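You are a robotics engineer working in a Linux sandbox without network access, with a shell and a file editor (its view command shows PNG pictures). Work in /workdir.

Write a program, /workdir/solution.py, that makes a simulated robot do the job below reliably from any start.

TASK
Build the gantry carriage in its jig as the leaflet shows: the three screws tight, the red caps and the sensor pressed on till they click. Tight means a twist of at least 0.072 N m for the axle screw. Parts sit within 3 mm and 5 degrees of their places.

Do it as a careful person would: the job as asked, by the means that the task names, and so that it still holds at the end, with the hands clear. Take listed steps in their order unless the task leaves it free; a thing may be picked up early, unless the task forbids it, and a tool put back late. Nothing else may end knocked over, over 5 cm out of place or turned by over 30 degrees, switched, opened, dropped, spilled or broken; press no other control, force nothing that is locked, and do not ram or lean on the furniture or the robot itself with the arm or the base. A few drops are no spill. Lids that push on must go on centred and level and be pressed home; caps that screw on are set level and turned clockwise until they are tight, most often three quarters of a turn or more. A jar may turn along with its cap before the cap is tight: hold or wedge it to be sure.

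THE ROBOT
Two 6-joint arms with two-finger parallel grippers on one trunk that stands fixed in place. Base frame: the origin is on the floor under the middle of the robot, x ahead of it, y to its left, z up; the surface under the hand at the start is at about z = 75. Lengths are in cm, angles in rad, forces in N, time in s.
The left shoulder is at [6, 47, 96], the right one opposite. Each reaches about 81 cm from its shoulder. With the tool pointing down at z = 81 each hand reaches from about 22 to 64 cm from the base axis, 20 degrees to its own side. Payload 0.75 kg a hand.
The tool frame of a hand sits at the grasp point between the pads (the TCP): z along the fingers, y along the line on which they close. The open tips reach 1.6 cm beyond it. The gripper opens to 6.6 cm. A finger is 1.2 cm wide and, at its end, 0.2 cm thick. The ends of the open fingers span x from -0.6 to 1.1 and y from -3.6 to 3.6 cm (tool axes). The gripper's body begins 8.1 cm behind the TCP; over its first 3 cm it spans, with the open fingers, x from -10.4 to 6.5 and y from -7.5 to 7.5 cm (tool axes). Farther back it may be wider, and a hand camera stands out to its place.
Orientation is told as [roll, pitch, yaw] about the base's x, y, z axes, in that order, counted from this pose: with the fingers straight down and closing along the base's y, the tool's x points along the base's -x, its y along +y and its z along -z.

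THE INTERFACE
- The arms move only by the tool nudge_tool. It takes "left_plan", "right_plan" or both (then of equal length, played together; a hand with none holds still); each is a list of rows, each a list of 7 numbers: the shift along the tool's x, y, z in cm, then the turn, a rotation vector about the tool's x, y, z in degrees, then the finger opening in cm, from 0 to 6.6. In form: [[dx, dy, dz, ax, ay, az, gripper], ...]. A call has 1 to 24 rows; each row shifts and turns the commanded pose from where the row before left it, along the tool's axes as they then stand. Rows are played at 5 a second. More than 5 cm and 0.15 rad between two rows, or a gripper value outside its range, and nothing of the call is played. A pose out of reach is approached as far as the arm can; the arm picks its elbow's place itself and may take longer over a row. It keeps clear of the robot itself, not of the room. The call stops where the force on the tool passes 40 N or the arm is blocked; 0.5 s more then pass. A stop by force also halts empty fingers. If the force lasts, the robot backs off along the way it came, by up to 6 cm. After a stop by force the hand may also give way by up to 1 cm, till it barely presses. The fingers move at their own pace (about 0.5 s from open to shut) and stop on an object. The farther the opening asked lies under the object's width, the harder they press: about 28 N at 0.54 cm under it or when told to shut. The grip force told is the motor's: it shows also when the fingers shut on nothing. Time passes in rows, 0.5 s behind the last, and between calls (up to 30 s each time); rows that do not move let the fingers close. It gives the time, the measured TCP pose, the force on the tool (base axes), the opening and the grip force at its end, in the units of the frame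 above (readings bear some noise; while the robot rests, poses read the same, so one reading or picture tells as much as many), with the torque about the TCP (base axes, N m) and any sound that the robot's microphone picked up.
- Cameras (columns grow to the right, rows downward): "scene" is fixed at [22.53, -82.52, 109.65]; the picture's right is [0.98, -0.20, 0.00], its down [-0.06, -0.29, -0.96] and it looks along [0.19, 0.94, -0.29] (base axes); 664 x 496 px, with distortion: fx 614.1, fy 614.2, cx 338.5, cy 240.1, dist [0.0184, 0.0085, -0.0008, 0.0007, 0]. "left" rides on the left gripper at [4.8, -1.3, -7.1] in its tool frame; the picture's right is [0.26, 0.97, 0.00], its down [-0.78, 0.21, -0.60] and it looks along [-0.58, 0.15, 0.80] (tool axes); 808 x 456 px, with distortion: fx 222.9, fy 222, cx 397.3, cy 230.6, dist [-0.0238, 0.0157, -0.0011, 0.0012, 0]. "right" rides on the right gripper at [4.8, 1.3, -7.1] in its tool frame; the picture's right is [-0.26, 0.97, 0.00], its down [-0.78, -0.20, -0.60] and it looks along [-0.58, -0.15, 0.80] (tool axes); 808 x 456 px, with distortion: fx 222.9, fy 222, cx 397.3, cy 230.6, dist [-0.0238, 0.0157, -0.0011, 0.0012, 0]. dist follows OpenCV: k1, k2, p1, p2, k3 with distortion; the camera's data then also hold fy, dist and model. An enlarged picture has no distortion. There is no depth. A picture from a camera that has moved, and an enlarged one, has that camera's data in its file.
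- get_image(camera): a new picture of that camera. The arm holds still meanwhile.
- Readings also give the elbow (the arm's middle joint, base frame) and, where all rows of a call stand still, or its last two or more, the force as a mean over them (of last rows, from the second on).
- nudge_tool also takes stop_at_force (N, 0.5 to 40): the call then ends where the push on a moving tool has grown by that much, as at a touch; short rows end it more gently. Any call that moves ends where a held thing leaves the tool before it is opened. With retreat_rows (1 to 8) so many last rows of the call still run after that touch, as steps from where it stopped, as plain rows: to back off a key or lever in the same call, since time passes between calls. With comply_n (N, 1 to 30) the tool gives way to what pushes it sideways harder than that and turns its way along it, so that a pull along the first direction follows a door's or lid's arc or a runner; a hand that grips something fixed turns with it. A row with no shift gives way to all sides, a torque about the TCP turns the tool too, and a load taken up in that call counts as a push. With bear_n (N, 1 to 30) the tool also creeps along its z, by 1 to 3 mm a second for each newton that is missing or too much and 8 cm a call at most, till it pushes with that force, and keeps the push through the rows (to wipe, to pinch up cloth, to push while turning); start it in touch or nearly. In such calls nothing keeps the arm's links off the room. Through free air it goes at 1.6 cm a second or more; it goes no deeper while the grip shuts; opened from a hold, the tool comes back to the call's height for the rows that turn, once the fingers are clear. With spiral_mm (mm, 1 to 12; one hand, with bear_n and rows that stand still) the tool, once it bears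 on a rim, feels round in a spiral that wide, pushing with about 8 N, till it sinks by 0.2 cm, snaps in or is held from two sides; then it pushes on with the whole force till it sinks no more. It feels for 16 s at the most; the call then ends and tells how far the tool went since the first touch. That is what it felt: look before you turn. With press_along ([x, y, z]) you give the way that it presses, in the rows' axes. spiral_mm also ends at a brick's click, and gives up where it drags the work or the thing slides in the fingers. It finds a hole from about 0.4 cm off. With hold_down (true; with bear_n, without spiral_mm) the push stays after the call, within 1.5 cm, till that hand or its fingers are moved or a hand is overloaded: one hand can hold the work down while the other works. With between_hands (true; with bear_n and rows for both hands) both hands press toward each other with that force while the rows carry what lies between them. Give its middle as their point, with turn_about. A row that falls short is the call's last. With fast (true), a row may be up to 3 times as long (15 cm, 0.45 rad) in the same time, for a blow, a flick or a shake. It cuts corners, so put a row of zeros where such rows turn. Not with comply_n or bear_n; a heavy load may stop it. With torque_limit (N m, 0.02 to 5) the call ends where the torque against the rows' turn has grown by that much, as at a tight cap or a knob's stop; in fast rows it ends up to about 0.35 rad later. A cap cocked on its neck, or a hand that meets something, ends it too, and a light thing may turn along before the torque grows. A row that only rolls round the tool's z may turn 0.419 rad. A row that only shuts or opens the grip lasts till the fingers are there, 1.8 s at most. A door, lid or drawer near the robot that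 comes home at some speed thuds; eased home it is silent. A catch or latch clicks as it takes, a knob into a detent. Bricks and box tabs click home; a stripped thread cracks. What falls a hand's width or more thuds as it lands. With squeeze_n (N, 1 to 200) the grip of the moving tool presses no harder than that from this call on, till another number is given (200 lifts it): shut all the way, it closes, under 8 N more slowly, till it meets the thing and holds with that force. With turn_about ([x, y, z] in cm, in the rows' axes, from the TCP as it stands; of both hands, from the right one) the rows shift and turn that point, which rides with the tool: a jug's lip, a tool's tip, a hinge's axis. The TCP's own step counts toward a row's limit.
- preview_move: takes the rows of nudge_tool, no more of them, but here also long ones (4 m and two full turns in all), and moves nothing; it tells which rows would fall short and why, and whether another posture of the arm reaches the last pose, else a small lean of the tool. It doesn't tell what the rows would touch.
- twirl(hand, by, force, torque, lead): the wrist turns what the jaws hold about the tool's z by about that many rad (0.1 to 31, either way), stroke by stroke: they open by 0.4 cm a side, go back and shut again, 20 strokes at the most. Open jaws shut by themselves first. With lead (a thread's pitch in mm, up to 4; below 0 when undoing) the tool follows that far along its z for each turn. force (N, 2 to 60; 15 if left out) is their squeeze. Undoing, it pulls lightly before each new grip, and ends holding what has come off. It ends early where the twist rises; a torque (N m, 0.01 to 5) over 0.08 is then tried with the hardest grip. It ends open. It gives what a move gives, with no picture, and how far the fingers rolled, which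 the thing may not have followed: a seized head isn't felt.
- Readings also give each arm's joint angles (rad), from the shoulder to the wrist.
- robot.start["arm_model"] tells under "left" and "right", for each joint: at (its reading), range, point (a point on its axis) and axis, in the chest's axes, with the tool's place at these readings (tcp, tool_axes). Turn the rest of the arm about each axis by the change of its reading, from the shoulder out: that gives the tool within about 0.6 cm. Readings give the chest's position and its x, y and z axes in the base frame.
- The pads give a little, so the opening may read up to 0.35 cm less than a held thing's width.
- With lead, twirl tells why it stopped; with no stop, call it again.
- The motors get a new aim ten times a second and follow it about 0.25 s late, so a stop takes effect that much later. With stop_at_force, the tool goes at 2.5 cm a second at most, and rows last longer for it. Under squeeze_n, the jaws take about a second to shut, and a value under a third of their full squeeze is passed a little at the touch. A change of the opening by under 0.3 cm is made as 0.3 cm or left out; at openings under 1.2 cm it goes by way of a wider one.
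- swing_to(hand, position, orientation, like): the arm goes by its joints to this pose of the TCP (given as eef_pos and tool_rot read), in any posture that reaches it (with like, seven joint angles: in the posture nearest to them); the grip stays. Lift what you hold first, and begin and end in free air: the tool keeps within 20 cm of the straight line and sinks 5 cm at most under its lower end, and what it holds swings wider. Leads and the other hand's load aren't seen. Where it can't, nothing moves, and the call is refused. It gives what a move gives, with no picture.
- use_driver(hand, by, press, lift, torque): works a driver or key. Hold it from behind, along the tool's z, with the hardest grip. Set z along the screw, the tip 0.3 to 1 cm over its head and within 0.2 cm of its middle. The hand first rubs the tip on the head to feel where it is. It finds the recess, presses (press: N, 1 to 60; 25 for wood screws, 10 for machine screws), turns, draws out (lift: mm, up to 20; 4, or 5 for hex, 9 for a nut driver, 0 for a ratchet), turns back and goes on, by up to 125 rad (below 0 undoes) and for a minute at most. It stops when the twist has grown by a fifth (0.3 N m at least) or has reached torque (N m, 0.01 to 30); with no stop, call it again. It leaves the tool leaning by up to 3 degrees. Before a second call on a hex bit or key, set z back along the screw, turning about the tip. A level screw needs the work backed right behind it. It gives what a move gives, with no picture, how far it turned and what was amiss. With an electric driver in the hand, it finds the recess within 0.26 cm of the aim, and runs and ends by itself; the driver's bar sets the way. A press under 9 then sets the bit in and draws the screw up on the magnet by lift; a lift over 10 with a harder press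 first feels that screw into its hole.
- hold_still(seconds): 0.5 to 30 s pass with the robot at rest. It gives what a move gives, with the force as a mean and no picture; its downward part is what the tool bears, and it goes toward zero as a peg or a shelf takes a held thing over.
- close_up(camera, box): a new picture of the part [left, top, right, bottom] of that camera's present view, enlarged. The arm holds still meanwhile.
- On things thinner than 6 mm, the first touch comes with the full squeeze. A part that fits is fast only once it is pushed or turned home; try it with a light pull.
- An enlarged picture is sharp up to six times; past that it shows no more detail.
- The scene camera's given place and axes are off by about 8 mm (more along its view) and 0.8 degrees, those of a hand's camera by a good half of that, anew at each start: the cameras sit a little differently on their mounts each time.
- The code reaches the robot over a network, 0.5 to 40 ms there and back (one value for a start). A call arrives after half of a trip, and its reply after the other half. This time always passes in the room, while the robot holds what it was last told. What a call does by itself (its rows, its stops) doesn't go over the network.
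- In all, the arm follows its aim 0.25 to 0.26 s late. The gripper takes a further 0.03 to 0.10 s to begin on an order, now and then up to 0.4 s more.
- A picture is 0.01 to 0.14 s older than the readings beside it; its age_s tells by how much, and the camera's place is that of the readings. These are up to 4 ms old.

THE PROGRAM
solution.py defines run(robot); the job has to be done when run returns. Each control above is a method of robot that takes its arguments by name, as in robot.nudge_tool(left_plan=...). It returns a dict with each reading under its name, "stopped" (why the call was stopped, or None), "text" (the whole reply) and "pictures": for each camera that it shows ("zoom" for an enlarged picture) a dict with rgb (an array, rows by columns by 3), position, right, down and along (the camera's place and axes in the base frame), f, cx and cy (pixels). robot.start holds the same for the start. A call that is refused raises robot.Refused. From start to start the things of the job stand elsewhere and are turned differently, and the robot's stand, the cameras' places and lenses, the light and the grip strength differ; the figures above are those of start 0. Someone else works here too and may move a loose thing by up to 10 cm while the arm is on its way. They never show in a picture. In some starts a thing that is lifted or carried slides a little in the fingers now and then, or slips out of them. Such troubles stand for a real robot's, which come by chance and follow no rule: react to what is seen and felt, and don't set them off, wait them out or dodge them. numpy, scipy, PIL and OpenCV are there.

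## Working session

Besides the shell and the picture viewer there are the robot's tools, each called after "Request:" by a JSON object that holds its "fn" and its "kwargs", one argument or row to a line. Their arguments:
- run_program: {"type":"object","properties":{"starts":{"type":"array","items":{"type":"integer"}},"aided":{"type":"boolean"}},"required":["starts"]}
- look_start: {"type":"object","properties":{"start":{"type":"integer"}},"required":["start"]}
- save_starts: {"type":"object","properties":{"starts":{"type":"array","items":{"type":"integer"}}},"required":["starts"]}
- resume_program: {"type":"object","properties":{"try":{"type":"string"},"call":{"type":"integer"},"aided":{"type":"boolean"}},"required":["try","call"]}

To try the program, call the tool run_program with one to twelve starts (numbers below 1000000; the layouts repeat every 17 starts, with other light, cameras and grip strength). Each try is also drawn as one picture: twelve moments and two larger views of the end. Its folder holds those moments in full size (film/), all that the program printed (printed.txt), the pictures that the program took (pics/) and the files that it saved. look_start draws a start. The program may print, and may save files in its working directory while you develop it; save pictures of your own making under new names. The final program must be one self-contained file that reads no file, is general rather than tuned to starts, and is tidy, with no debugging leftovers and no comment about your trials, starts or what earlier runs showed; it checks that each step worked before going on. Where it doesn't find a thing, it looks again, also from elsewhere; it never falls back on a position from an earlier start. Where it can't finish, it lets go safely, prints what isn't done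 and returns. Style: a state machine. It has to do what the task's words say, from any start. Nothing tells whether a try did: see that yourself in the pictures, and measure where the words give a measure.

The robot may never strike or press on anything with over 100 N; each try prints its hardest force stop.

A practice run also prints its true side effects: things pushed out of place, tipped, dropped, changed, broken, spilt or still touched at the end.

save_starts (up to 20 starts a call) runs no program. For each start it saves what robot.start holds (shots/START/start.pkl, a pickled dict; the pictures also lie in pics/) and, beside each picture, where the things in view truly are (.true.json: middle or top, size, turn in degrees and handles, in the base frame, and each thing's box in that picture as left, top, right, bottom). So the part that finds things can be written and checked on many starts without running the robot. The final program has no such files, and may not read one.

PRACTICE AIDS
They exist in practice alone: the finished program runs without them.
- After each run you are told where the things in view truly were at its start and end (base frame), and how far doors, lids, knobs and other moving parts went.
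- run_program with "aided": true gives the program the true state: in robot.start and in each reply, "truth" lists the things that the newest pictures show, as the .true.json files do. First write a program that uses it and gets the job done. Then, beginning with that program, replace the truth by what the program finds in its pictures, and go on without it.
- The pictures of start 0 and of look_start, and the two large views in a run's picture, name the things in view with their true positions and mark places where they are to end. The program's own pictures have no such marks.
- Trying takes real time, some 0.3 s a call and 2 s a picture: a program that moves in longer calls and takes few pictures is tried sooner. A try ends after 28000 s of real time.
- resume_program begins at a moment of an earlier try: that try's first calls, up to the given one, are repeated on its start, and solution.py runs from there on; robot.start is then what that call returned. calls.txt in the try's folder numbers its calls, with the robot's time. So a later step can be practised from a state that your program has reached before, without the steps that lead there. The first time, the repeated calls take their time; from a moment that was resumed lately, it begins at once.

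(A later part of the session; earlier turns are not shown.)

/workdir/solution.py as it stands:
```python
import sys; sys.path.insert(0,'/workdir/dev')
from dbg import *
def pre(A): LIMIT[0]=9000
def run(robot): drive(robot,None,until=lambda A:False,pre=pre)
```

```bash
cd /workdir/dev; sed -n 1,330p src/90_assembly.py
```

```text
# ---------------------------------------------------------------------------------- state machine

class Assembly:
    """Each state has a method of its name, which does its work, checks it and returns the next state."""
    # How often a state may be entered for one step of the leaflet before the job is given up.
    PATIENCE = {State.PREPARE: 3, State.SEARCH: 4, State.PLAN: 40, State.PRESS: 4, State.SHIFT_PLATE: 6,
                State.TAKE_DRIVER: 6, State.LIFT_DRIVER: 8, State.AIM_DRIVER: 10, State.RETURN_DRIVER: 4, State.RECOVER: 20}
    MOST_TROUBLES = 80

    def __init__(self, robot):
        self.robot = robot
        self.hands = [Hand(robot, 'left'), Hand(robot, 'right')]
        self.steps = list(leaflet())
        self.state, self.visits = State.PREPARE, Counter()
        self.step, self.hand = self.steps[0], self.hands[0]
        self.bench = self.move = self.part = None
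        self.posts = self.plate = None  # the poses of the jig and the plate as the working hand last saw them
        self.in_hand = None  # the held part's pose in the tool frame
        self.searches = self.troubles = 0

    def advance(self):
        self.visits[self.state] += 1
        if self.visits[self.state] > self.PATIENCE.get(self.state, np.inf) or self.troubles > self.MOST_TROUBLES:
            self.state = State.FINISH
        try:
            self.state = getattr(self, self.state.name.lower())()
        except (Trouble, self.robot.Refused, ValueError, cv2.error) as trouble:
            isinstance(trouble, (ValueError, cv2.error)) and print(__import__('traceback').format_exc()[-700:])  # DEV
            print(f'{self.step.name}: {trouble}')
            self.troubles += 1
            self.state = State.DONE if self.state is State.FINISH else State.RECOVER

    # .................................................................................... moving

    @property
    def laid_plate(self):
        return next(part for part in self.bench.parts if part.kind is PLATE and part.fitted)

    @property
    def support(self):
        """The shape and pose of what the present step's part goes onto."""
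        return (PLATE_SHAPE, self.laid_plate.pose) if self.step.on_plate else (JIG, self.bench.jig)

    def travel(self, hand, posture):
        """Takes a hand to a posture, with the other one out of its way."""
        for other in self.hands:
            if other is not hand and abs(other.posture - parked(other)).max() > 0.1:
                self.go(other, parked(other))
        self.go(hand, posture)

    def go(self, hand, posture):
        held = self.part if self.in_hand is not None and hand is self.hand else None
        surface = gripper_cloud(hand, max(hand.grip, hand.opening))
        if held:
            surface = np.vstack([surface, cloud(apply(self.in_hand, held.kind.shape.surface), 0.5, 0.4)])
        relief = Relief(self.bench, held)
        if not np.isfinite(posture).all() or relief.room(hand, posture[None], surface) < -1.0:
            raise Trouble(f'the {hand.name} hand cannot get there')
        way, stride = relief.route(hand, posture, surface)
        print('      way', origin(hand.arm.pose(way)).round().tolist(), stride)  # DEV
        hand.follow(way, stride=stride)
        hand.rest()

    def holds_part(self):
        return self.in_hand is not None and self.move.grasp.holds(self.hand.opening)

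    def grip_part(self, pose):
        """Shuts the fingers on the part, which lies at this pose."""
        hand, grasp = self.hand, self.move.grasp
        hand.set_fingers(0.0)
        print('    gripped', hand.opening, 10 * hand.miss(pose @ grasp.pose, TIP)[3:])  # DEV
        if not grasp.holds(hand.opening):
            raise Trouble(f'the {self.part.kind.name} was not gripped')
        in_hand = invert(hand.pose) @ pose
        self.in_hand = shift([0, -apply(in_hand, apply(grasp.pose, TIP))[1], 0]) @ in_hand

    def let_go(self):
        self.part.pose = self.hand.pose @ self.in_hand
        self.hand.set_fingers(self.move.grasp.width + GAP)
        self.in_hand = None

    def graze(self):
        """Lowers the fingertips onto the mat beside a low part. Where they touch tells how far off the part is."""
        hand, move = self.hand, self.move
        sight = self.part.middle - origin(hand.pose @ hand.mount())
        tool = move.source @ move.grasp.pose
        tool = lifted(tool, apply(move.source, self.part.kind.shape.points)[:, 2].min()
                      - apply(tool, fingers(hand.grip, 0.3).points)[:, 2].min())
        hand.settle(lifted(tool, 0.5), across=0.12, height=0.2, tries=3)
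        felt = hand.sink(tool, TIP, 0.6)
        print('    felt %.2f' % felt, 10 * hand.miss(tool, TIP)[3:])  # DEV
        slide = shift(sight * np.clip(felt, -0.6, 0.4) / sight[2])
        move.source, tool = slide @ move.source, slide @ tool
        hand.settle(lifted(tool, 0.2), across=0.1, height=0.15, tries=4, push=0)
        hand.step_towards(lifted(tool, -0.05), push=1)

    def draw_bit(self):
        """Draws the bit out of the recess, turning it back within its play so that it does not bind."""
        hand = self.hand
        for _ in range(4):
            hand.rest()
            tip = shift(origin(hand.pose @ self.in_hand))
            tool = tip @ turn(2, deg(3)) @ invert(tip) @ hand.pose
            hand.follow(hand.arm.solve(lifted(tool, np.array([0, 0, 0.5, 1.0, 1.6, 2.2]))), push=0)
            print('    drawn', -hand.miss(tool, TIP)[5], hand.force)  # DEV
            if hand.miss(tool, TIP)[5] < -1.2:
                return hand.rest()
        raise Trouble('the bit sticks in the screw')

    def release_driver(self):
        """Opens the fingers and draws the hand straight back from the driver."""
        hand = self.hand
        hand.payload, hand.grip, self.in_hand, self.move = 0.0, Hand.OPEN, None, None
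        self.bench.parts = [part for part in self.bench.parts if part.kind is not DRIVER]
        hand.rest()
        hand.follow(hand.arm.solve(hand.pose @ shift(np.outer((-1.5, -3, -5, -7), UP))))
        hand.rest()

    # ................................................................................... looking

    def sight(self, picture, shape, pose):
        """Where the jig or the plate, which is thought to be at this pose, shows in a picture."""
        if self.in_hand is not None:
            self.part.pose = self.hand.pose @ self.in_hand
        options = dict(sigma=spread(0.5, 0.6), screens=self.bench.screens(picture, shape), reach=6)
        match = picture.match(shape, pose, slide=12, **options)
        if match.score < 0.8:
            guesses = [match.pose, *shift(np.vstack([circle(0.35, 0, corners=6), circle(0.7, 0, corners=8)])) @ pose]
            match = picture.best_match(shape, guesses, **options)
        print('    support %.2f' % match.score, 10 * origin(invert(pose) @ match.pose), np.degrees(to_twist(invert(pose) @ match.pose)[:3]))  # DEV
        if match.score < 0.6:
            raise Trouble('the carriage cannot be made out')
        return match.pose

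    def sight_support(self):
        return self.sight(self.hand.look(), *self.support)

    def look_over_posts(self):
        """A picture from just above where the plate is laid."""
        self.travel(self.hand, self.hand.arm.solve(lifted(self.move.target @ self.move.grasp.pose, HOVER)))
        return self.hand.look()

    def sight_part(self):
        """Looks closely at the part to be moved; tells whether it lies as the move assumes."""
        bench, move, part, kind = self.bench, self.move, self.part, self.part.kind
        picture = self.hand.zoom(part.middle + lathe([(kind.radius + 0.8, z) for z in (-0.8, 0.8)]))
        match = bench.locate(picture, kind, [move.source], 1.0)
        print('    located %.2f' % match.score, 10 * (origin(match.pose) - origin(move.source)))  # DEV
        if len(kind.tips) > 1 and match.score < 0.9:
            place = np.r_[apply(match.pose, kind.middle)[:2], bench.level]
            other = bench.locate(picture, kind, kind.guesses(place, 0), 0.5)
            if (other.score > max(match.score + 0.04, kind.least_score)
                    and angle_between(other.pose[:3, 2], match.pose[:3, 2]) > deg(20)):
                print('    lies otherwise %.2f %.2f' % (other.score, match.score))  # DEV
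                part.pose = kind.settled(other.pose, bench.level)
                return False
        if match.score < kind.least_score - 0.07:
            bench.parts.remove(part)
            bench.scan(self.hand)
            return False
        turned = norm(to_twist(match.pose @ invert(move.source))[:3])
        move.source, part.pose = match.pose, kind.settled(match.pose, bench.level)
        return turned < deg(12)

    def sight_held(self, fresh=False):
        """Measures how the part sits between the fingers. An earlier measure stands unless the part has slid."""
        hand, kind = self.hand, self.part.kind
        if not self.holds_part():
            raise Trouble(f'the {kind.name} has slipped out of the fingers')
        picture = hand.zoom(apply(hand.pose @ self.in_hand, kind.middle + 1.6 * (kind.shape.points - kind.middle)))
        pivot, scale = picture.tool @ shift(apply(self.in_hand @ self.move.grasp.pose, TIP)), picture.focal[0] / 10
        options = dict(screens=picture.screens(0.08), pivot=pivot, reach=int(0.07 * scale) + 3)
        crosswise = np.cross(self.in_hand[:3, 2], [0, 1, 0])
        sways, slips, sigma = (0,), np.zeros((1, 3)), spread((1, 6, 1), (0.2, 0.04, 0.08))
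        if kind is SCREW:
            sways, slips, sigma = (0, -10, 10), np.outer((0, -0.1, 0.1), (1, 0, 0)), spread(6, (0.2, 0.04, 0.08))
        elif kind is PLATE:
            slips, sigma = np.outer((0, -0.5, 0.5, 1.0), UP), spread((1, 6, 1), (0.4, 0.04, 0.4))
        guesses = [pivot @ from_twist(np.r_[deg(sway * crosswise + [0, pitch, 0]), slip]) @ invert(pivot)
                   @ picture.tool @ self.in_hand for pitch in (0, -10, 10) for sway in sways for slip in slips]
        match = max(picture.best_match(kind.close_shape, guesses, sigma, **options),
                    picture.best_match(kind.close_shape, guesses[::len(sways)], sigma, slide=int(0.35 * scale), **options),
                    key=lambda match: match.score)
        print('    held %.2f' % match.score, 10 * (origin(invert(picture.tool) @ match.pose) - origin(self.in_hand)), np.degrees(to_twist(invert(picture.tool) @ match.pose @ invert(self.in_hand))[:3]))  # DEV
        if not fresh and kind is not PLATE:
            unmoved = picture.match(kind.close_shape, guesses[0], spread(0.1, 0.005), **options)
            print('    unmoved %.2f' % unmoved.score)  # DEV
            if unmoved.score > max(match.score - 0.12, 0.45):
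                return
        if match.score < (0.7 if kind is PLATE else 0.5):
            raise Trouble(f'the {kind.name} does not sit between the fingers')
        self.in_hand = invert(picture.tool) @ match.pose

    def sight_screw(self, picture, screens):
        """The match of the present step's screw in its hole, loose or run down."""
        loose = self.plate @ self.step.place
        match = picture.best_match(SCREW_SHAPE, lifted(loose, -np.linspace(0, SCREW_TRAVEL, 4)), spread(1, (0.08, 0.08, 0.2)),
                                   screens=[*screens, (PLATE_SHAPE, self.plate, 0)], reach=8, slide=10)
        print('    head %.2f' % match.score, origin(invert(loose) @ match.pose))  # DEV
        return match

    @staticmethod
    def sight_driver(picture, guess, sigma, screens=()):
        match = picture.best_match(DRIVER_SHAPE, lifted(guess, np.array([0, -0.7, 0.7])), sigma, slide=20, reach=8,
                                   screens=[*picture.screens(), *screens], pivot=guess @ shift(DRIVER_GRIP * UP))
        print('    driver %.2f' % match.score, 10 * origin(invert(guess) @ match.pose), np.degrees(to_twist(invert(guess) @ match.pose)[:3]))  # DEV
        if match.score < 0.7:
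            raise Trouble('the electric driver cannot be made out')
        return match.pose

    def sight_standing_driver(self):
        stand = self.bench.jig @ STAND_PLACE
        return self.sight_driver(self.hand.look(), stand @ DRIVER_PLACE, spread(1.5, 1.0), [(STAND_BLOCK, stand, 0.1)])

    def sight_held_driver(self):
        """Measures how the driver sits between the fingers. Returns the picture."""
        if not self.holds_part():
            raise Trouble('the electric driver has slipped out of the fingers')
        picture = self.hand.look()
        self.in_hand = invert(picture.tool) @ self.sight_driver(picture, picture.tool @ self.in_hand,
                                                                spread((0.5, 3, 0.5), (0.5, 0.05, 0.7)))
        return picture

    # .................................................................................... states

    def prepare(self):
        self.bench = None
        bench = Bench(calibrate(self.hands).jig)
        survey(self.hands, bench)
        self.bench = bench
        print('parts', [len(self.bench.loose(kind)) for kind in KINDS])  # DEV
        return State.NEXT_STEP

    def next_step(self):
        if not self.steps:
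            return State.FINISH
        self.step = self.steps[0]
        if self.in_hand is None:
            self.move = None
        return self.step.begins

    def search(self):
        """Surveys the bench again, each time from other places."""
        for hand in self.hands:
            self.go(hand, parked(hand))
        self.searches += 1
        if self.visits[State.SEARCH] == 3:
            self.bench.parts = [part for part in self.bench.parts if part.fitted]
        survey(self.hands, self.bench, 4 * np.array([np.cos(2.4 * self.searches), np.sin(2.4 * self.searches)]))
        print('parts', [len(self.bench.loose(kind)) for kind in KINDS])  # DEV
        return State.NEXT_STEP

    def begin(self, move):
        self.move, self.hand, self.part = move, move.hand, move.part
        self.hand.grip = move.grasp.width + GAP
        print('    move', self.hand.name, move.part.kind.name, move.purpose.name, 'rough' * move.grasp.rough, '%.1f' % move.cost, origin(move.source), origin(move.target), 'tilts', [round(np.degrees(angle_between((p @ move.grasp.pose)[:3, 2], -UP))) for p in (move.source, move.target)])  # DEV
        return State.SIGHT_POSTS if move.purpose is Purpose.FIT and move.part.kind is PLATE else State.APPROACH

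    def clear(self):
        """Sees that all parts are there, and takes those from their places that would be hard to pick in their turn."""
        placings = [step for step in self.steps if step.begins is State.PLAN]
        wanted = Counter(step.kind for step in placings)
        if self.visits[State.SEARCH] < 2 and any(len(self.bench.loose(kind)) < wanted[kind] for kind in KINDS):
            return State.SEARCH
        built = [(step.kind.shape, lifted(self.bench.jig, POST_TOP * step.on_plate) @ step.place) for step in placings]
        for kind in KINDS if self.visits[State.CLEAR] < 16 else ():
            last = max(k for k, step in enumerate(placings) if step.kind is kind)
            for part in self.bench.loose(kind)[:wanted[kind]]:
                if picking_costs(self.hands, Relief(self.bench, part, built[:last]), part, kind).min() > AWKWARD:
                    move = plan_freeing(self.hands, Relief(self.bench, part), part)
                    if np.isfinite(move.cost):
                        return self.begin(move)
        return State.STEP_DONE

    def plan(self):
        """Chooses among the surest parts: one that can be fitted at once, else by way of other places."""
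        if self.step.kind is SCREW and self.visits[State.FIT] >= 2:  # the plate may have shifted on the posts
            self.laid_plate.fitted = False
            self.steps.insert(0, LAYING_PLATE)
            return State.NEXT_STEP
        seat = self.support[1] @ self.step.place
        wanted = sum(step.kind is self.step.kind and step.begins is State.PLAN for step in self.steps)
        choices = [(self.hands, Relief(self.bench, part), part) for part in self.bench.loose(self.step.kind)[:wanted]]
        for planner, limit in ((partial(plan_move, seat=seat, lead_in=self.step.lead_in, relays=False), RELAY_COST + 2),
                               (partial(plan_move, seat=seat, lead_in=self.step.lead_in, relays=True), np.inf),
                               (plan_freeing, np.inf)):
            moves = [move for choice in choices if (move := planner(*choice)).cost < limit]
            if moves:
                return self.begin(min(moves, key=lambda move: move.cost))
        print('    no move for', [part.middle for part in self.bench.loose(self.step.kind)])  # DEV
        return State.SEARCH

    def sight_posts(self):
        """Sees where the jig is from the posture in which the plate will be laid, for the plate will hide it."""
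        self.posts = self.sight(self.look_over_posts(), JIG, self.bench.jig)
        return State.APPROACH

    def approach(self):
        hand, move = self.hand, self.move
        self.travel(hand, hand.arm.solve(lifted(move.source @ move.grasp.pose, HOVER)))
        planned = self.part.middle
        self.bench.scan(hand)
        move.source = shift(self.part.middle - planned) @ move.source
        if self.part not in self.bench.parts or not self.sight_part():
            return State.NEXT_STEP
        hand.settle(lifted(move.source @ move.grasp.pose, 1.3), across=0.2, height=0.3)
        if self.part.kind is SCREW:
            hand.rest()
            if not self.sight_part():
                return State.NEXT_STEP
        return State.DRAG if move.purpose is Purpose.DRAG else State.PICK

    def drag(self):
        """Drags the part over the mat with the shut fingertips, and looks where it has got to."""
        hand, move = self.hand, self.move
        tool, way = move.source @ move.grasp.pose, origin(move.target - move.source) * (1, 1, 0)
        hand.settle(lifted(tool, 0.4), across=0.12, height=0.2, tries=3)
        felt = hand.sink(tool, TIP, 0.8)
        print('    felt %.2f' % felt, 10 * hand.miss(tool, TIP)[3:])  # DEV
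        hand.follow(hand.arm.solve(shift(np.linspace(way / 20, way, 20)) @ lifted(tool, felt)), push=3 if self.part.kind is WHEEL else 1)
        print('    dragged', 10 * hand.miss(shift(way) @ tool, TIP)[3:], hand.force)  # DEV
        hand.rise(HOVER)
        self.part.pose = move.target
        self.go(hand, parked(hand))
        self.bench.parts.remove(self.part)
        survey([hand], self.bench, near=self.part.middle)
        return State.NEXT_STEP

    def pick(self):
        hand, move = self.hand, self.move
```

```bash
cd /workdir/dev; sed -n 330,640p src/90_assembly.py
```

```text
        hand, move = self.hand, self.move
        if self.part.kind is SCREW or move.grasp.rough:
            self.graze()
        else:
            hand.step_towards(lifted(move.source @ move.grasp.pose, 0.5))
            hand.settle(move.source @ move.grasp.pose, across=0.1, height=0.1, tries=4, push=0)
        self.grip_part(move.source)
        hand.rise(HOVER)
        hand.rest()
        if not move.grasp.rough:
            self.sight_held(fresh=True)
        elif not self.holds_part():
            raise Trouble(f'the {self.part.kind.name} has slipped out of the fingers')
        return State.SET_DOWN if move.purpose is Purpose.RELAY else State.LAY_PLATE if self.part.kind is PLATE else State.FIT

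    def put_down(self, tool):
        """Lowers the held part onto the bench, where the tool has about this pose, and lets go."""
        self.hand.sink(tool, TIP, 0.8)
        self.hand.rest()
        self.let_go()
        self.part.pose = self.part.kind.settled(self.part.pose, self.bench.level)
        self.hand.rise(HOVER)

    def set_down(self):
        hand, tool = self.hand, self.move.target @ self.move.grasp.pose
        self.travel(hand, hand.arm.solve(lifted(tool, HOVER)))
        hand.step_towards(lifted(tool, 1.5 if self.part.kind is PLATE else 0.9), push=0)
        self.put_down(tool)
        return State.NEXT_STEP

    def feel_in(self, tool):
        """Lowers the held part onto its post or into its hole until the tool is at this pose; tells whether it went."""
        hand, point, lead_in = self.hand, origin(self.in_hand), self.step.lead_in
        hand.settle(lifted(tool, lead_in + 0.25), point, across=0.12, height=0.12, tries=3)
        for depth in (0.45, 1.0):
            if depth < lead_in and hand.wobble_towards(lifted(tool, lead_in - depth), point, 0.1) > depth / 2:
                return False
        if self.part.kind.clicks:
            hand.wobble_towards(tool, point, 0.05)
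            return True
        return any(hand.wobble_towards(lifted(tool, -0.2), point, radius) < 0.45 for radius in (0.05, 0.12, 0.2))

    def fit(self):
        hand, kind, lead_in = self.hand, self.part.kind, self.step.lead_in
        place = invert(self.support[1]) @ self.move.target
        self.travel(hand, hand.arm.solve(lifted(self.move.target @ invert(self.in_hand), lead_in + 1.5)))
        hand.heard_click = False
        for attempt in range(12):
            self.sight_held()
            tool = shift(spiral(attempt - 2) / 2) @ self.sight_support() @ place @ invert(self.in_hand)
            if self.feel_in(tool):
                print('    attempts', attempt + 1, 'stays above', -10 * hand.miss(tool, origin(self.in_hand))[5])  # DEV
                if kind.clicks:
                    hand.push_home((7, 11, 15))
                self.let_go()
                self.part.pose, self.part.fitted = self.move.target, True
                hand.rise(lead_in + 1.5)
                return State.PRESS if kind.clicks and not hand.heard_click else State.INSPECT
            hand.rise(hand.miss(tool, origin(self.in_hand))[5] + lead_in + 0.8)
            hand.rest()
        raise Trouble(f'the {kind.name} does not go on')

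    def press(self):
        """Presses the part home from above, harder and harder until it clicks."""
        kind = self.part.kind
        hand, opening, grasp = pressing_grasp(self.hands, Relief(self.bench, self.part), kind, self.part.pose)
        self.hand, hand.grip, hand.heard_click = hand, opening, False
        place = invert(self.support[1]) @ self.part.pose @ grasp
        self.travel(hand, hand.arm.solve(lifted(self.part.pose @ grasp, self.step.lead_in + 1.5)))
        tool = self.sight_support() @ place
        hand.settle(lifted(tool, self.step.lead_in + 0.2), across=0.08, height=0.15)
        hand.step_towards(lifted(tool, self.step.lead_in / 2), push=0)
        hand.step_towards(tool, push=2)
        hand.push_home((10, 15, 20, 24, 28) if kind.clicks else (4, 8))
        hand.rise(self.step.lead_in + 1.5)
        hand.grip = 3.5
        return State.INSPECT

    def inspect(self):
        """Sees that the part sits in its place."""
        hand, kind = self.hand, self.part.kind
        hand.rest()
        support = self.sight_support()
        seat = support @ self.step.place
        picture = hand.zoom(apply(seat, kind.middle + 1.5 * (kind.shape.points - kind.middle)))
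        if kind is SCREW:
            self.plate = support
            return State.STEP_DONE if self.sight_screw(picture, picture.screens()).score > 0.55 else State.LOOK_AGAIN
        match = picture.best_match(kind.shape, lifted(seat, np.array([0, 0.5])), spread((1, 1, 5), (0.1, 0.1, 0.5)),
                                   screens=picture.screens(), reach=14)
        print('    inspected %.2f' % match.score, 10 * origin(invert(seat) @ match.pose), np.degrees(to_twist(invert(seat) @ match.pose)[:3]), hand.heard_click)  # DEV
        if kind.clicks and hand.heard_click:
            return State.STEP_DONE
        if match.score < 0.4:
            return State.LOOK_AGAIN
        flush = origin(invert(seat) @ match.pose)[2] < (0.2 if kind.clicks else 0.4)
        return State.STEP_DONE if flush and self.visits[State.PRESS] >= 2 * kind.clicks else State.PRESS

    def look_again(self):
        """Looks from elsewhere for a part that does not show in its place, and in the end gives it up."""
        hand, middle, looks = self.hand, self.part.middle, self.visits[State.LOOK_AGAIN] % len(JIG_VIEWS)
        if not looks:
            self.bench.parts.remove(self.part)
            raise Trouble(f'the {self.part.kind.name} is not in its place')
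        self.travel(hand, overlooking(hand, middle, middle[2] + 6, JIG_VIEWS[looks - 1]))
        return State.INSPECT

    def lay_plate(self):
        hand, seat = self.hand, self.posts @ self.step.place
        self.travel(hand, hand.arm.solve(lifted(seat @ invert(self.in_hand), 1.5)))
        self.sight_held()
        tool, point = seat @ invert(self.in_hand), origin(self.in_hand)
        hand.settle(lifted(tool, 0.3), point, across=0.05, height=0.15, tries=6)
        hand.step_towards(lifted(tool, -0.05), point, push=1)
        hand.settle(tool, point, across=0.04, height=0.2, tries=4, push=1)
        print('    laid', 10 * hand.miss(tool, point)[3:], np.degrees(hand.miss(tool, point)[:3]))  # DEV
        if abs(hand.miss(tool, point)[5]) > 0.4:
            raise Trouble('the plate does not come to lie on the posts')
        self.let_go()
        self.part.pose, self.part.fitted = self.move.target, True
        hand.rise(HOVER)
        return State.INSPECT_PLATE

    def inspect_plate(self):
        """Sees that the holes of the plate lie over the posts."""
        seat, holes = self.posts @ self.step.place, np.c_[POSTS, np.zeros(3)]
        self.plate = self.sight(self.look_over_posts(), PLATE_SHAPE, seat)
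        offset = from_twist(to_twist(invert(seat) @ self.plate) * [0, 0, 1, 1, 1, 0])
        self.part.pose = self.bench.jig @ self.step.place @ offset
        worst = norm(apply(offset, holes) - holes, axis=1).max()
        print('    worst hole %.2f' % worst)  # DEV
        return State.SHIFT_PLATE if worst > 0.09 + 0.025 * self.visits[State.SHIFT_PLATE] else State.STEP_DONE

    def shift_plate(self):
        """Takes the plate up once more, to lay it better."""
        hand, tool = self.hand, self.plate @ self.move.grasp.pose
        hand.settle(lifted(tool, 1.3), across=0.15, height=0.3, tries=3)
        hand.settle(tool, across=0.08, height=0.15, push=0)
        self.grip_part(self.plate)
        self.part.fitted = False
        hand.rise(1.0)
        return State.LAY_PLATE

    def take_driver(self):
        """Grips the electric driver from the side."""
        hand, grasp = self.hands[1], DRIVER.grasps[0]
        self.hand, hand.grip = hand, Hand.OPEN
        home, tries = self.bench.jig @ STAND_PLACE @ DRIVER_PLACE, self.visits[State.TAKE_DRIVER] - 1
        self.travel(hand, hand.arm.solve(home @ shift([-7, 1.5 * np.sin(2.4 * tries), tries % 3]) @ grasp.pose))
        home = self.sight_standing_driver()
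        self.part = Part(DRIVER, home, fitted=True)
        self.move = Move(hand, self.part, grasp, home, home, Purpose.RELAY, 0.0)
        hand.follow(hand.arm.solve(home @ shift(np.outer((-7, -5, -3, -1.5, 0), (1, 0, 0))) @ grasp.pose))
        hand.settle(home @ grasp.pose, across=0.1, height=0.2)
        self.grip_part(home)
        hand.payload, self.move.source = DRIVER_WEIGHT, hand.pose @ self.in_hand
        self.bench.parts.append(self.part)
        return State.LIFT_DRIVER

    def lift_driver(self):
        """Lifts the driver out of its stand and notes where it stood."""
        hand, tool = self.hand, self.move.source @ invert(self.in_hand)
        heights = np.arange(1.0, STAND_TOP + 1.5)
        hand.follow(hand.arm.solve(lifted(tool, heights[heights >= min(-hand.miss(tool, TIP)[5], heights[-1])])), push=0)
        hand.rest()
        self.sight_held_driver()
        self.move.source = tool @ self.in_hand
        hand.follow([hand.arm.solve(shift(-7 * self.move.source[:3, 0]) @ hand.pose)])
        return State.STEP_DONE

    def aim_driver(self):
        """Brings the tip of the driver over the head of the screw."""
        hand, head = self.hand, self.step.place @ shift(SCREW_LENGTH * UP)
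        attitude = driving_attitude(hand, Relief(self.bench, self.part), origin(self.support[1] @ head))
        self.travel(hand, hand.arm.solve(moved_to(attitude, origin(self.support[1] @ head) + 2 * UP) @ invert(self.in_hand)))
        self.plate = self.sight(self.sight_held_driver(), *self.support)
        hand.settle(moved_to(attitude, origin(self.plate @ head) + 1.2 * UP) @ invert(self.in_hand), origin(self.in_hand),
                    across=0.15, height=0.25, tries=3)
        hand.rest()
        picture = hand.zoom(apply(self.plate @ head, lathe([(1.2, -1), (1.2, 4)])))
        driver = picture.tool @ self.in_hand
        driver = picture.match(DRIVER_SHAPE, driver, spread((0.3, 0.3, 0.2), 0.03), reach=8, pivot=lifted(driver, 10)).pose
        print('    tip', 10 * (origin(driver) - origin(picture.tool @ self.in_hand)))  # DEV
        self.in_hand = invert(picture.tool) @ driver
        screw = self.sight_screw(picture, [(DRIVER_SHAPE, driver, 0.05)])
        aim = apply(screw.pose, SCREW_LENGTH * UP) if screw.score > 0.6 else origin(self.plate @ head)
        self.move.target = moved_to(attitude, aim + 0.6 * spiral(self.visits[State.DRIVE] - 1))
        return State.DRIVE

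    def drive(self):
        """Presses the driver, which starts under pressure, into the head and follows it down until the clutch clicks.

        A click that comes before the screw has gone its whole way counts only when it is heard a second time.
        """
        hand, tip, tool = self.hand, origin(self.in_hand), self.move.target @ invert(self.in_hand)
        hand.settle(lifted(tool, 0.35), tip, across=0.07, height=0.15)
        SCENE(self, 'a', self.move.target)  # DEV
        for height in (-0.05, -0.2):
            hand.step_towards(lifted(tool, height), tip, push=0)
        SCENE(self, 'b', self.move.target)  # DEV
        hand.heard_click = False
        for push in np.minimum(np.arange(4, 50, 2), 14):
            hand.step_towards(lifted(tool, -hand.miss(tool, tip)[5] - 0.15), tip, push=push)
            if hand.heard_click:
                break
        SCENE(self, 'c', self.move.target)  # DEV
        print('    ends at %.2f' % -hand.miss(tool, tip)[5], hand.heard_click)  # DEV
        run_down = hand.miss(tool, tip)[5] > SCREW_TRAVEL + 0.15
        self.draw_bit()
        SCENE(self, 'd', self.move.target)  # DEV
        if not hand.heard_click:
            raise Trouble('the clutch does not click')
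        return State.STEP_DONE if run_down or self.visits[State.DRIVE] > 1 else State.AIM_DRIVER

    def return_driver(self):
        """Feels the driver back into its hole in the stand, lets go and sees that it stands."""
        hand, home = self.hand, self.move.source
        over = lifted(home, STAND_TOP + 1)
        if norm((origin(hand.pose @ self.in_hand) - origin(over))[:2]) > 3:
            self.travel(hand, hand.arm.solve(over @ shift([-7, 0, 0]) @ invert(self.in_hand)))
            hand.follow(hand.arm.solve(over @ shift(np.outer((-4, -2, 0), (1, 0, 0))) @ invert(self.in_hand)))
        else:
            hand.rise(origin(over - hand.pose @ self.in_hand)[2])
        for attempt in range(12):
            hand.rest()
            self.sight_held_driver()
            tip, tool = origin(self.in_hand), shift(3 * spiral(attempt)) @ home @ invert(self.in_hand)
            hand.settle(lifted(tool, STAND_TOP), tip, across=0.1, height=0.2, tries=4)
            SCENE(self, 'r', lifted(home, STAND_TOP))  # DEV
            for height in STAND_TOP - np.array([0.8, 1.6]):
                hand.step_towards(lifted(tool, height), tip, push=0)
            if -hand.miss(tool, tip)[5] < STAND_TOP - 1.1:
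                break
            hand.rise(1.2)
        else:
            raise Trouble('the driver does not go into its stand')
        hand.follow(hand.arm.solve(lifted(tool, np.linspace(STAND_TOP - 2.5, 0.5, 6))), push=0)
        hand.settle(tool, tip, across=0.2, height=0.12, tries=3, push=0)
        if hand.miss(tool, tip)[5] < -1.5:
            raise Trouble('the driver sticks in its stand')
        self.release_driver()
        self.sight_standing_driver()
        return State.STEP_DONE

    def step_done(self):
        self.steps.pop(0)
        self.visits.clear()
        return State.NEXT_STEP

    def recover(self):
        """Frees the hand after trouble, so that the step can be taken up again."""
        hand, move, bench = self.hand, self.move, self.bench
        if bench is None:
            return State.PREPARE
        if self.step.kind is DRIVER:
            return State.RECOVER_DRIVER
        if move:
            move.part.failed_grasps.append(move.source @ move.grasp.pose)
            move.part.credit *= 0.8
        if self.holds_part():
            hand.rise(1.0)
            move.target = move.source
            return State.SET_DOWN
        if move and move.part in bench.loose() and (self.in_hand is not None or len(move.part.failed_grasps) > 4):
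            bench.parts.remove(move.part)
        self.in_hand = None
        hand.set_fingers(min(max(hand.grip, hand.opening + GAP), Hand.OPEN))
        hand.anchor()
        hand.rise(HOVER)
        hand.rest()
        bench.scan(hand)
        if move and move.part.fitted and move.part in bench.parts:
            return State.INSPECT_PLATE if move.part.kind is PLATE else State.INSPECT
        return State.NEXT_STEP

    def recover_driver(self):
        """Frees the driver after trouble. One that is no longer in the hand is sought in its stand."""
        if self.holds_part():
            self.draw_bit()
            return State.LIFT_DRIVER if self.step is TAKING_DRIVER else State.NEXT_STEP
        if self.steps[0] is not TAKING_DRIVER:
            self.steps.insert(0, TAKING_DRIVER)
        if self.move:
            self.release_driver()
        return State.NEXT_STEP

    def finish(self):
        """Puts back what is still held and takes the hands away."""
        hand = self.hand
        if self.holds_part() and self.part.kind is DRIVER:
            with suppress(Trouble):
                self.return_driver()
        if self.holds_part():
            tool = self.move.source @ self.move.grasp.pose
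            with suppress(Trouble):
                self.travel(hand, hand.arm.solve(lifted(tool, 1.5)))
            self.put_down(lifted(hand.pose, hand.miss(tool, TIP)[5]))
        if hand.opening < 1.2:
            hand.set_fingers(1.6)
        for hand in self.hands if self.bench else ():
            with suppress(Trouble):
                hand.rise(HOVER)
                self.go(hand, parked(hand))
        return State.DONE


def run(robot):
    assembly = Assembly(robot)
    while assembly.state is not State.DONE:
        assembly.advance()
    print('Not done: ' + '; '.join(step.name for step in assembly.steps) if assembly.steps else 'The carriage is built.')
```

```bash
cd /workdir/dev; cat off.py; cat rs; cat build.py; cat st.py; cat ed.py; ls ../runs | sed 's/_.*//' | uniq -c | tail -8
```

```text
# offline helpers: replay saved pictures
import sys,pickle,json,glob,time; sys.path.insert(0,'/workdir/dev')
from sol import *
np.set_printoptions(precision=2,suppress=True,linewidth=220)
KN={k.name:k for k in (*KINDS,DRIVER)}
class Run:
    def __init__(s,run):
        s.run=run; s.D=pickle.load(open(f'/workdir/runs/{run}/data.pkl','rb')); s.start=s.D['start']; s.no=int(run.split('start')[1])
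        s.H={n:Hand(s,n) for n in('left','right')}; s.L=s.D['pics']
    def pic(s,i,last=False):
        p=s.L[i]; h=s.H[p['hand']]; h.joints=p['joints']; h.opening=p['opening']
        h.calibration=[q for q in s.L if q['hand']==p['hand']][-1]['cal'] if last else p['cal']
        d=dict(p['data']); d['rgb']=cv2.imread(f'/workdir/runs/{s.run}/img/{i}.jpg') if d['rgb'] is None else cv2.imdecode(d['rgb'],1); return Picture(h,d)
    def show(s,i,gamma=1,best=True):
        p=s.pic(i); im=(255*(p.data['rgb']/255.)**gamma).astype('u1'); F={}
        for n,pose,sc in s.L[i]['fits']:
            if n not in F or sc>F[n][1] or not best: F[n]=(pose,sc)
        for k,(n,(pose,sc)) in enumerate(F.items()):
            draw(p,JIG if n=='jig' else fingers(p.opening) if n=='fingers' else KN[n].close_shape,pose,im)
            cv2.putText(im,f'{n} {sc:.2f}',(5,50+25*k),0,.8,(255,255,0),2)
        cv2.putText(im,f'#{i} {p.hand.name} t={s.L[i]["time"]}',(5,22),0,.8,(255,255,0),2)
        return im
def truth(start):
    T={}
    for f in glob.glob(f'/workdir/shots/{start%17}/pics/*.true.json'):
        for t in json.load(open(f))['things']: T[tuple(t['centre'])]=t
    return list(T.values())
def mont(ims,f='/workdir/v/a.png',cols=3,w=None):
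    ims=[np.clip(i,0,255).astype('u1') for i in ims]
    if w: ims=[cv2.resize(i,(w,int(w*ims[0].shape[0]/ims[0].shape[1])),interpolation=cv2.INTER_AREA) for i in ims]
    ims+=[ims[0]*0]*(-len(ims)%cols)
    cv2.imwrite(f,np.vstack([np.hstack(ims[k:k+cols]) for k in range(0,len(ims),cols)])[:,:,::-1])
def draw(p,shape,pose,im=None,col=(255,255,0),screens=()):
    im=p.data['rgb'].copy() if im is None else im
    for u in p.edge_points(shape,pose,screens)[1]: cv2.circle(im,(int(round(u[0])),int(round(u[1]))),1 if p.focal[0]>500 else 0,col,-1)
    return im
if __name__=='__main__':
    # off.py RUN indices cols width gamma
    R=Run(sys.argv[1]); I=eval('np.r_[%s]'%sys.argv[2]); a=sys.argv[3:]+[3,600,1][len(sys.argv)-3:]
    mont([R.show(i%len(R.L),float(a[2])) for i in I],cols=int(a[0]),w=int(a[1]))
#!/bin/bash
# rs RUN CALL 'until-expression' 'statement run first'
cd /workdir; python3 dev/build.py
if [ "$1" = 0 ]; then R=None; else R="('$1',$2)"; fi
cat > solution.py <<EOT
import sys; sys.path.insert(0,'/workdir/dev')
from dbg import *
def pre(A): ${4:-pass}
def run(robot): drive(robot,$R,until=lambda A:${3:-False},pre=pre)
EOT
import glob,sys
s=''.join(open(f).read() for f in sorted(glob.glob('/workdir/dev/src/*.py'))).rstrip()+'\n'
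open('/workdir/dev/sol.py','w').write(s)
if 'final' in sys.argv:
    open('/workdir/solution.py','w').write(''.join(l for l in s.splitlines(True) if not l.rstrip().endswith('# DEV')))
# per-run digest: attempts per part, recoveries
import sys,re,glob
for d in sorted(glob.glob(f'/workdir/runs/{sys.argv[1]}_*')):
    out=''; step=''
    for l in open(d+'/log.txt'):
        m=re.match(r'(PLAN|AIM_DRIVER) call \d+ t (\S+) w \d+ (.*)',l)
        if m and m[3]!=step:
            step=m[3]; w=step.split(); out+=' '+(w[0][:2].upper() if w[0] in('starting','tightening') else [x for x in w if x in('spacer','wheel','plate','screw','idler','cap','sensor')][-1][:2])
        if m:=re.match(r'\s+attempts (\d+)',l): out+=m[1]
        if 'move' in l and 'RELAY' in l: out+='R' if 'rough' in l else 'r'
        if l.startswith('DRAG'): out+='D'
        if l.startswith('RECOVER'): out+='!'
        if l.startswith('SEARCH'): out+='?'
        if l.startswith('PRESS'): out+='p'
        if l.startswith('SHIFT'): out+='s'
        if l.startswith('DRIVE '): out+='.'
        if l.startswith('LOOK_AGAIN'): out+='L'
    print(d.split('start')[1],'L%d'%(int(d.split('start')[1])%17),re.sub(r'([.b])\1{2,}',lambda m:m[1]+'x%d'%len(m[0]),out))
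# tiny patch helper: ed('20', old, new)
import glob
def ed(n,old,new,count=1):
    p=glob.glob(f'/workdir/dev/src/{n}*.py')[0]; s=open(p).read()
    assert old in s,('NOT FOUND',n,old[:70])
    open(p,'w').write(s.replace(old,new,count) if count else s.replace(old,new))
def cut(n,start,end,new):
    p=glob.glob(f'/workdir/dev/src/{n}*.py')[0]; s=open(p).read()
    a=s.index(start); b=s.index(end,a+1) if end else len(s)
    open(p,'w').write(s[:a]+new+s[b:])
      2 054
      1 055
      1 056
      1 057
      1 058
      1 059
      6 060
     12 061
```

```bash
cd /workdir/runs; grep -H -E "slipped|does not sit|not gripped|not in its place|does not go|stopped|no free way|cannot" 05[7-9]*/log.txt 06*/log.txt | sed 's/log.txt//' | cut -c1-170 | awk -F: '{c[$0]++} END{for(k in c) print k, c[k]}' | sort | head -70
```

```text
060_start156/:      !! 165 stopped in row 16 (left hand): the force on the tool passed its limit  [] 1
060_start156/:tool plate: the left arm was stopped: stopped in row 16 (left hand): the force on the tool passed its limit at 50 N (the readings are from after the stop);  1
060_start160/:      !! 158 stopped in row 10 (left hand): the force on the tool passed its limit  [] 1
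060_start160/:      !! 161 stopped in row 7 (left hand): the held thing left the tool; the comman [] 1
060_start160/:      !! 368 stopped in row 4 (right hand): the force on the tool passed its limit  [] 1
060_start160/:axle screw in the front post: the axle screw does not sit between the fingers 1
060_start160/:axle screw in the rear right post: the right arm was stopped: stopped in row 4 (right hand): the force on the tool passed its limit at 49 N (the readings ar 1
060_start160/:axle screw in the rear right post: the right hand cannot get there 1
060_start160/:tool plate: the left arm was stopped: stopped in row 10 (left hand): the force on the tool passed its limit at 40 N (the readings are from after the stop);  1
060_start160/:tool plate: the left arm was stopped: stopped in row 7 (left hand): the held thing left the tool; the commanded pose is now the measured one 1
060_start162/:axle screw in the front post: the axle screw was not gripped 1
060_start162/:axle screw in the rear left post: the axle screw was not gripped 1
061_start170/:axle screw in the front post: the axle screw was not gripped 1
061_start172/:axle screw in the rear left post: the axle screw was not gripped 1
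061_start174/:laying the parts ready: the axle screw was not gripped 1
061_start174/:taking the electric driver: the right hand cannot get there 6
061_start175/:      !! 236 stopped in row 4 (left hand): the held thing left the tool; the comman [] 1
061_start175/:guide wheel on the rear left post: the left arm was stopped: stopped in row 4 (left hand): the held thing left the tool; the commanded pose is now the measu 1
061_start176/:      !! 175 stopped in row 8 (right hand): the held thing left the tool; the comma [] 1
061_start176/:laying the parts ready: the right arm was stopped: stopped in row 8 (right hand): the held thing left the tool; the commanded pose is now the measured one 1
061_start177/:axle screw in the front post: the axle screw was not gripped 1
061_start178/:axle screw in the rear left post: the axle screw was not gripped 2
061_start178/:axle screw in the rear left post: the right hand cannot get there 1
061_start178/:upper round spacer on the rear right post: the round spacer was not gripped 1
061_start179/:      !! 195 stopped in row 4 (right hand): the held thing left the tool; the comma [] 1
061_start179/:      !! 639 stopped in row 12 (left hand): the held thing left the tool; the comma [] 1
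061_start179/:axle screw in the front post: the axle screw was not gripped 1
061_start179/:axle screw in the front post: the left arm was stopped: stopped in row 12 (left hand): the held thing left the tool; the commanded pose is now the measured  1
061_start179/:laying the parts ready: the right arm was stopped: stopped in row 4 (right hand): the held thing left the tool; the commanded pose is now the measured one 1
```

```bash
cd /workdir/runs; for r in 175 176 179; do echo == $r; grep -n -B7 -A9 "!! .*held thing left" 061_start$r/log.txt | cut -c1-200; done; cat /workdir/dev/dbg.py
```

```text
== 175
212-PICK call 229 t 262.9 w 299 
213-      step [1.02 0.2  0.35] [-0.26 -0.   -0.21] None [-5.4  1.4  2.4]
214-      step [0.21 0.17 1.59] [-0.3   0.11 -0.08] 0 [-1.9  0.7  1. ]
215-      step [-2.03  0.25 -2.87] [-0.16  0.21  0.23] 0 [-7.   0.9 -0.2]
216-      step [0.51 0.2  1.59] [-0.18  0.1   0.01] 0 [ 4.7  0.4 -3.8]
217-      step [0.31 0.59 0.19] [-0.05  0.08  0.27] 0 [-4.6  0.8 -1.8]
218-    gripped 3.71 [ 0.1   0.25 -0.31]
219:      !! 236 stopped in row 4 (left hand): the held thing left the tool; the comman []
220-guide wheel on the rear left post: the left arm was stopped: stopped in row 4 (left hand): the held thing left the tool; the commanded pose is now the measured one
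221-RECOVER call 237 t 271.1 w 305 
222-      pic #83
223-NEXT_STEP call 242 t 274.9 w 308 
224-PLAN call 242 t 274.9 w 308 guide wheel on the rear left post
225-    move left guide wheel FIT  0.7 [53.53 22.59 74.97] [47.33 15.42 77.37] tilts [15, 15]
226-APPROACH call 242 t 274.9 w 309 
227-      way [[55.0, 42.0, 83.0], [53.0, 22.0, 80.0], [53.0, 22.0, 80.0]] 3.5
228-      pic #84
== 176
131-      step [ 0.96  0.22 -0.84] [ 0.2   0.51 -0.14] 5 [-11.4  -8.8  15.1]
132-    felt -0.14 [0.96 0.22 1.38]
133-      step [0.16 0.18 1.39] [-0.05  0.63  0.32] 0 [-3.7 -5.8 -0.4]
134-      step [ 0.39 -1.4  -1.29] [-0.51  0.34 -0.4 ] 1 [ 3.3  4.7 -1.2]
135-    gripped 0.71 [ 0.06 -1.08  0.46]
136-SET_DOWN call 173 t 179.9 w 195 
137-      way [[49.0, -13.0, 84.0], [37.0, -22.0, 85.0], [32.0, -27.0, 80.0]] 3.5
138:      !! 175 stopped in row 8 (right hand): the held thing left the tool; the comma []
139-laying the parts ready: the right arm was stopped: stopped in row 8 (right hand): the held thing left the tool; the commanded pose is now the measured one
140-RECOVER call 176 t 188.8 w 205 
141-      pic #74
142-      pic #75
143-    identify round spacer 0.16 0.88 [ 25.18 -33.75  75.46] grey
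144-    identify axle screw 0.44 0.97 [ 25.39 -33.47  75.35] grey
145-      pic #76
146-    identify idler cap 0.97 1.00 [ 27.28 -11.35  75.51] red
147-NEXT_STEP call 183 t 192.4 w 211 
== 179
163-      step [0.56 1.01 1.96] [0.17 0.06 0.04] 5 [-7.7 -6.8  8.2]
164-      step [ 0.44  1.17 -0.94] [-0.36  0.26  0.21] 5 [7.3 5.6 7.2]
165-    felt 0.26 [ 0.44  1.17 -2.61]
166-      step [1.67 1.84 1.76] [-0.13  0.09  0.05] 0 [-3.4 -3.8 -0.8]
167-      step [ 0.63  0.4  -0.11] [-0.35  0.31 -0.04] 0 [-3.4 -3.9 -0.8]
168-      step [-0.06  0.21 -0.26] [-0.59  0.42  0.4 ] 1 [-2.6 -3.2  3.9]
169-    gripped 0.78 [ 2.75 -1.31  1.92]
170:      !! 195 stopped in row 4 (right hand): the held thing left the tool; the comma []
171-laying the parts ready: the right arm was stopped: stopped in row 4 (right hand): the held thing left the tool; the commanded pose is now the measured one
172-RECOVER call 196 t 205.4 w 236 
173-      pic #75
174-      pic #76
175-    identify round spacer 0.09 0.84 [49.81 -5.59 75.5 ] grey
176-    edges 0.58 [0.1  0.22 0.74]
177-    identify axle screw 0.95 0.97 [50.41 -5.43 75.39] grey
178-NEXT_STEP call 202 t 209.2 w 241 
179-CLEAR call 202 t 209.2 w 241 
--
731-    held 0.80 [-0.18  0.21 -0.08] [ 0.67 -0.9  -1.94]
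732-    unmoved 0.76
733-      pic #183
734-    support 0.92 [ 0.04 -0.65  1.19] [-0.05  0.21  0.04]
735-      step [ 0.59 -1.47  3.07] [-0.4  -0.45 -0.53] None [-2.8  8.9  2.8]
736-      step [-0.12  0.62 -1.49] [ 0.18 -0.17 -0.25] None [-0.1 -0.4 -3.7]
737-      step [-0.66  1.16 -1.49] [ 0.48  0.14 -0.19] None [ 1.9 -6.3 -0.2]
738:      !! 639 stopped in row 12 (left hand): the held thing left the tool; the comma []
739-axle screw in the front post: the left arm was stopped: stopped in row 12 (left hand): the held thing left the tool; the commanded pose is now the measured one
740-RECOVER call 640 t 754.6 w 954 
741-      pic #184
742-      pic #185
743-    identify round spacer 0.00 0.57 [ 45.08 -25.42  75.5 ] grey
744-    identify axle screw 0.59 0.38 [ 44.7  -26.41  75.39] grey
745-      pic #186
746-    identify round spacer 0.05 0.66 [48.24 -2.3  75.5 ] grey
747-    identify axle screw 0.41 0.76 [48.07 -3.07 75.7 ] grey
# development helpers (not part of the final program)
import os,sys,pickle,time,io,copy,traceback,zlib,builtins; sys.path.insert(0,'/workdir/dev')
import sol
from sol import *
np.set_printoptions(precision=2,suppress=True,linewidth=220)
LOG=[]; TEXT=[]; LIVE=[]; T0=time.time()
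def log(*a):
    f=io.StringIO(); builtins.print(*a,file=f); TEXT.append(f.getvalue()); LIVE and LIVE[0].write(f.getvalue())
sol.print=log
_init=Picture.__init__
def init(self,hand,data):
    _init(self,hand,data)
    if data is not hand.lens:
        d=dict(data); os.makedirs('img',exist_ok=True); cv2.imwrite('img/%d.jpg'%len(LOG),d['rgb'],[cv2.IMWRITE_JPEG_QUALITY,98,cv2.IMWRITE_JPEG_SAMPLING_FACTOR,cv2.IMWRITE_JPEG_SAMPLING_FACTOR_444]); d['rgb']=None
        self.index=len(LOG); LOG.append(dict(hand=hand.name,joints=hand.joints,opening=hand.opening,data=d,cal=hand.calibration,fits=[],time=hand.reply['time_s']))
        log('      pic #%d'%self.index)
Picture.__init__=init
NAMES={id(s):k.name for k in (*KINDS,DRIVER) for s in (k.shape,k.close_shape)}; NAMES[id(JIG)]='jig'
def note(self,name,m):
    if hasattr(self,'index'): LOG[self.index]['fits'].append((name,m.pose,m.score))
    return m
_match=Picture.match; _ms=Picture.match_screw
Picture.match=lambda self,shape,*a,**k: note(self,NAMES.get(id(shape),'fingers'),_match(self,shape,*a,**k))
Picture.match_screw=lambda self,*a,**k: note(self,'axle screw',_ms(self,*a,**k))
FR=[]; WALL=[]; TRUTH=[]; LIMIT=[900]
_learn=Friction.learn; _follow=Hand.follow
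def follow(self,postures,push=None,stride=3.5):
    before=self.joints; aim0=self.aim; _follow(self,postures,push,stride)
    FR.append(dict(hand=self.name,before=before,aim0=aim0,after=self.joints,aim=self.aim,push=push,want=postures[-1]-self.correction(self.joints),prev=postures[-2]-self.correction(self.joints) if len(postures)>1 else before,load=self.arm.load(self.joints),time=self.reply['time_s'],force=self.force))
Hand.follow=follow
SC=[0]
def SCENE(A,name,pose,half=42):
    if not SC[0]: return
    s=A.robot.start['pictures'].get('scene') or SC[1]; p=origin(pose)-np.array(s['position']); x=p@s['right']/(p@s['along'])*s['f']+s['cx']; y=p@s['down']/(p@s['along'])*s['f']+s['cy']
    r=A.robot.close_up(camera='scene',box=[int(max(x-half*1.33,0)),int(max(y-half,0)),int(min(x+half*1.33,663)),int(min(y+half,495))])['pictures']['zoom']
    n='sc%02d%s'%(SC[0],name); SC[0]+=1; cv2.imwrite(n+'.png',r['rgb'][:,:,::-1]); pickle.dump({k:v for k,v in r.items() if k!='rgb'},open(n+'.pkl','wb')); log('      scene',n)
sol.SCENE=SCENE
class Proxy:
    def __init__(s,robot,calls=0): s.robot=robot; s.calls=calls; s.start=robot.start; s.Refused=robot.Refused; s.time=0
    def __getattr__(s,name):
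        def f(**k):
            if time.time()-T0>LIMIT[0]: raise RuntimeError('watchdog')
            s.calls+=1; t0=time.time(); r=getattr(s.robot,name)(**k); WALL.append((s.calls,name,r.get('time_s',s.time)-s.time,time.time()-t0)); s.time=r.get('time_s',s.time)
            if r.get('truth') and r.get('pictures'): t=r['truth']; TRUTH.append((len(LOG),s.calls,t['things'] if isinstance(t,dict) else t))
            odd=[l for l in r['text'].splitlines() if not l.startswith(('time_s','left_','right_','chest ','left joints','right joints','stops so far','stopped in'))] if name in('nudge_tool','swing_to','hold_still') else []
            if odd or r['stopped']: log('      !!',s.calls,(r['stopped'] or '')[:70],odd)
            return r
        return f
class P(pickle.Pickler):
    def persistent_id(s,o):
        if isinstance(o,Proxy): return 'robot'
        if isinstance(o,Kind): return 'K'+o.name
        if isinstance(o,Shape) and o in dict(JIG_FITTINGS): return 'F%d'%list(dict(JIG_FITTINGS)).index(o)
        if isinstance(o,State): return 'S'+o.name
class U(pickle.Unpickler):
    def persistent_load(s,i): return s.proxy if i=='robot' else JIG_FITTINGS[int(i[1])][0] if i[0]=='F' else State[i[1:]] if i[0]=='S' else next(k for k in (*KINDS,DRIVER) if k.name==i[1:])
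def dump(A):
    for h in A.hands: h.reply={k:v for k,v in h.reply.items() if k!='pictures'}; h.lens['rgb']=np.zeros_like(h.lens['rgb'])
    c=A.bench.carving; cells=c.cells; c.cells=None
    f=io.BytesIO(); P(f).dump(A); c.cells=cells; return zlib.compress(f.getvalue(),1)
def load(run,call,proxy=None):
    u=U(io.BytesIO(zlib.decompress(pickle.load(open(f'/workdir/runs/{run}/marks.pkl','rb'))[call]))); u.proxy=proxy; A=u.load()
    A.bench.carving.cells=Carving(A.bench.level).cells
    S={x.name:x for x in leaflet()}; A.steps=list(S.values())[list(S).index(A.steps[0].name):] if A.steps else []; A.step=A.step and S[A.step.name]
    class R0: start=pickle.load(open(f'/workdir/runs/{run}/data.pkl','rb'))['start']
    F=Assembly(R0)
    if 'hand' not in vars(A) and A.move: A.hand,A.part=A.move.hand,A.move.part
    for h in A.hands:
        if h.friction.state.shape!=Friction().state.shape: h.friction=Friction()
    for new,old in ((F,A),*zip(F.hands,A.hands)):
        for k,v in vars(new).items():
            if not hasattr(old,k): setattr(old,k,v)
    return A
def drive(robot,resume=None,until=lambda A:False,extra=None,pre=None):
    LIVE.append(open('log.txt','w',buffering=1))
    R=Proxy(robot,resume[-1] if resume else 0); marks={}; A=load(*resume[:2],R) if resume else Assembly(R)
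    if resume and len(resume)>2:
        for h in A.hands: h.read(robot.start); h.aim=h.resting_aim()
    if resume:
        for h in A.hands: h.reply['time_s']=0
    SC.append(pickle.load(open(f'/workdir/runs/{resume[0]}/data.pkl','rb'))['start']['pictures']['scene'] if resume else None); robot.start.setdefault('pictures',{})
    if pre: pre(A)
    try:
        while A.state is not State.DONE and not until(A):
            if A.bench: marks[R.calls]=dump(A)
            log(A.state.name,'call',R.calls,'t',R.time,'w',round(time.time()-T0),A.step.name if A.step and A.state.name in('PLAN','TAKE_STANCE','AIM_DRIVER') else '')
            A.advance()
        if extra: marks[R.calls]=dump(A); log('EXTRA call',R.calls); extra(A)
    except Trouble as e: log('TROUBLE',e)
    except Exception: log(traceback.format_exc()[-900:])
    finally:
        pickle.dump(marks,open('marks.pkl','wb')); pickle.dump(FR,open('fr.pkl','wb')); pickle.dump(WALL,open('wall.pkl','wb'))
        start=dict(robot.start)
        if resume: start=pickle.load(open(f'/workdir/runs/{resume[0]}/data.pkl','rb'))['start']
        pickle.dump(dict(pics=LOG,start=start,truth=TRUTH,**(dict(parts=[(p.kind.name,p.pose) for p in A.bench.parts],jig=A.bench.jig,heights=A.bench.carving.heights(A.bench.things())) if A.bench else dict(jig=None))),open('data.pkl','wb'))
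        print('left',len(A.steps),A.state.name,'calls',R.calls,'cpu',round(time.process_time()),'wall',round(time.time()-T0),'recov',sum(t.startswith('RECOVER') for t in TEXT),'|',TEXT[-1].strip()[-150:])
```

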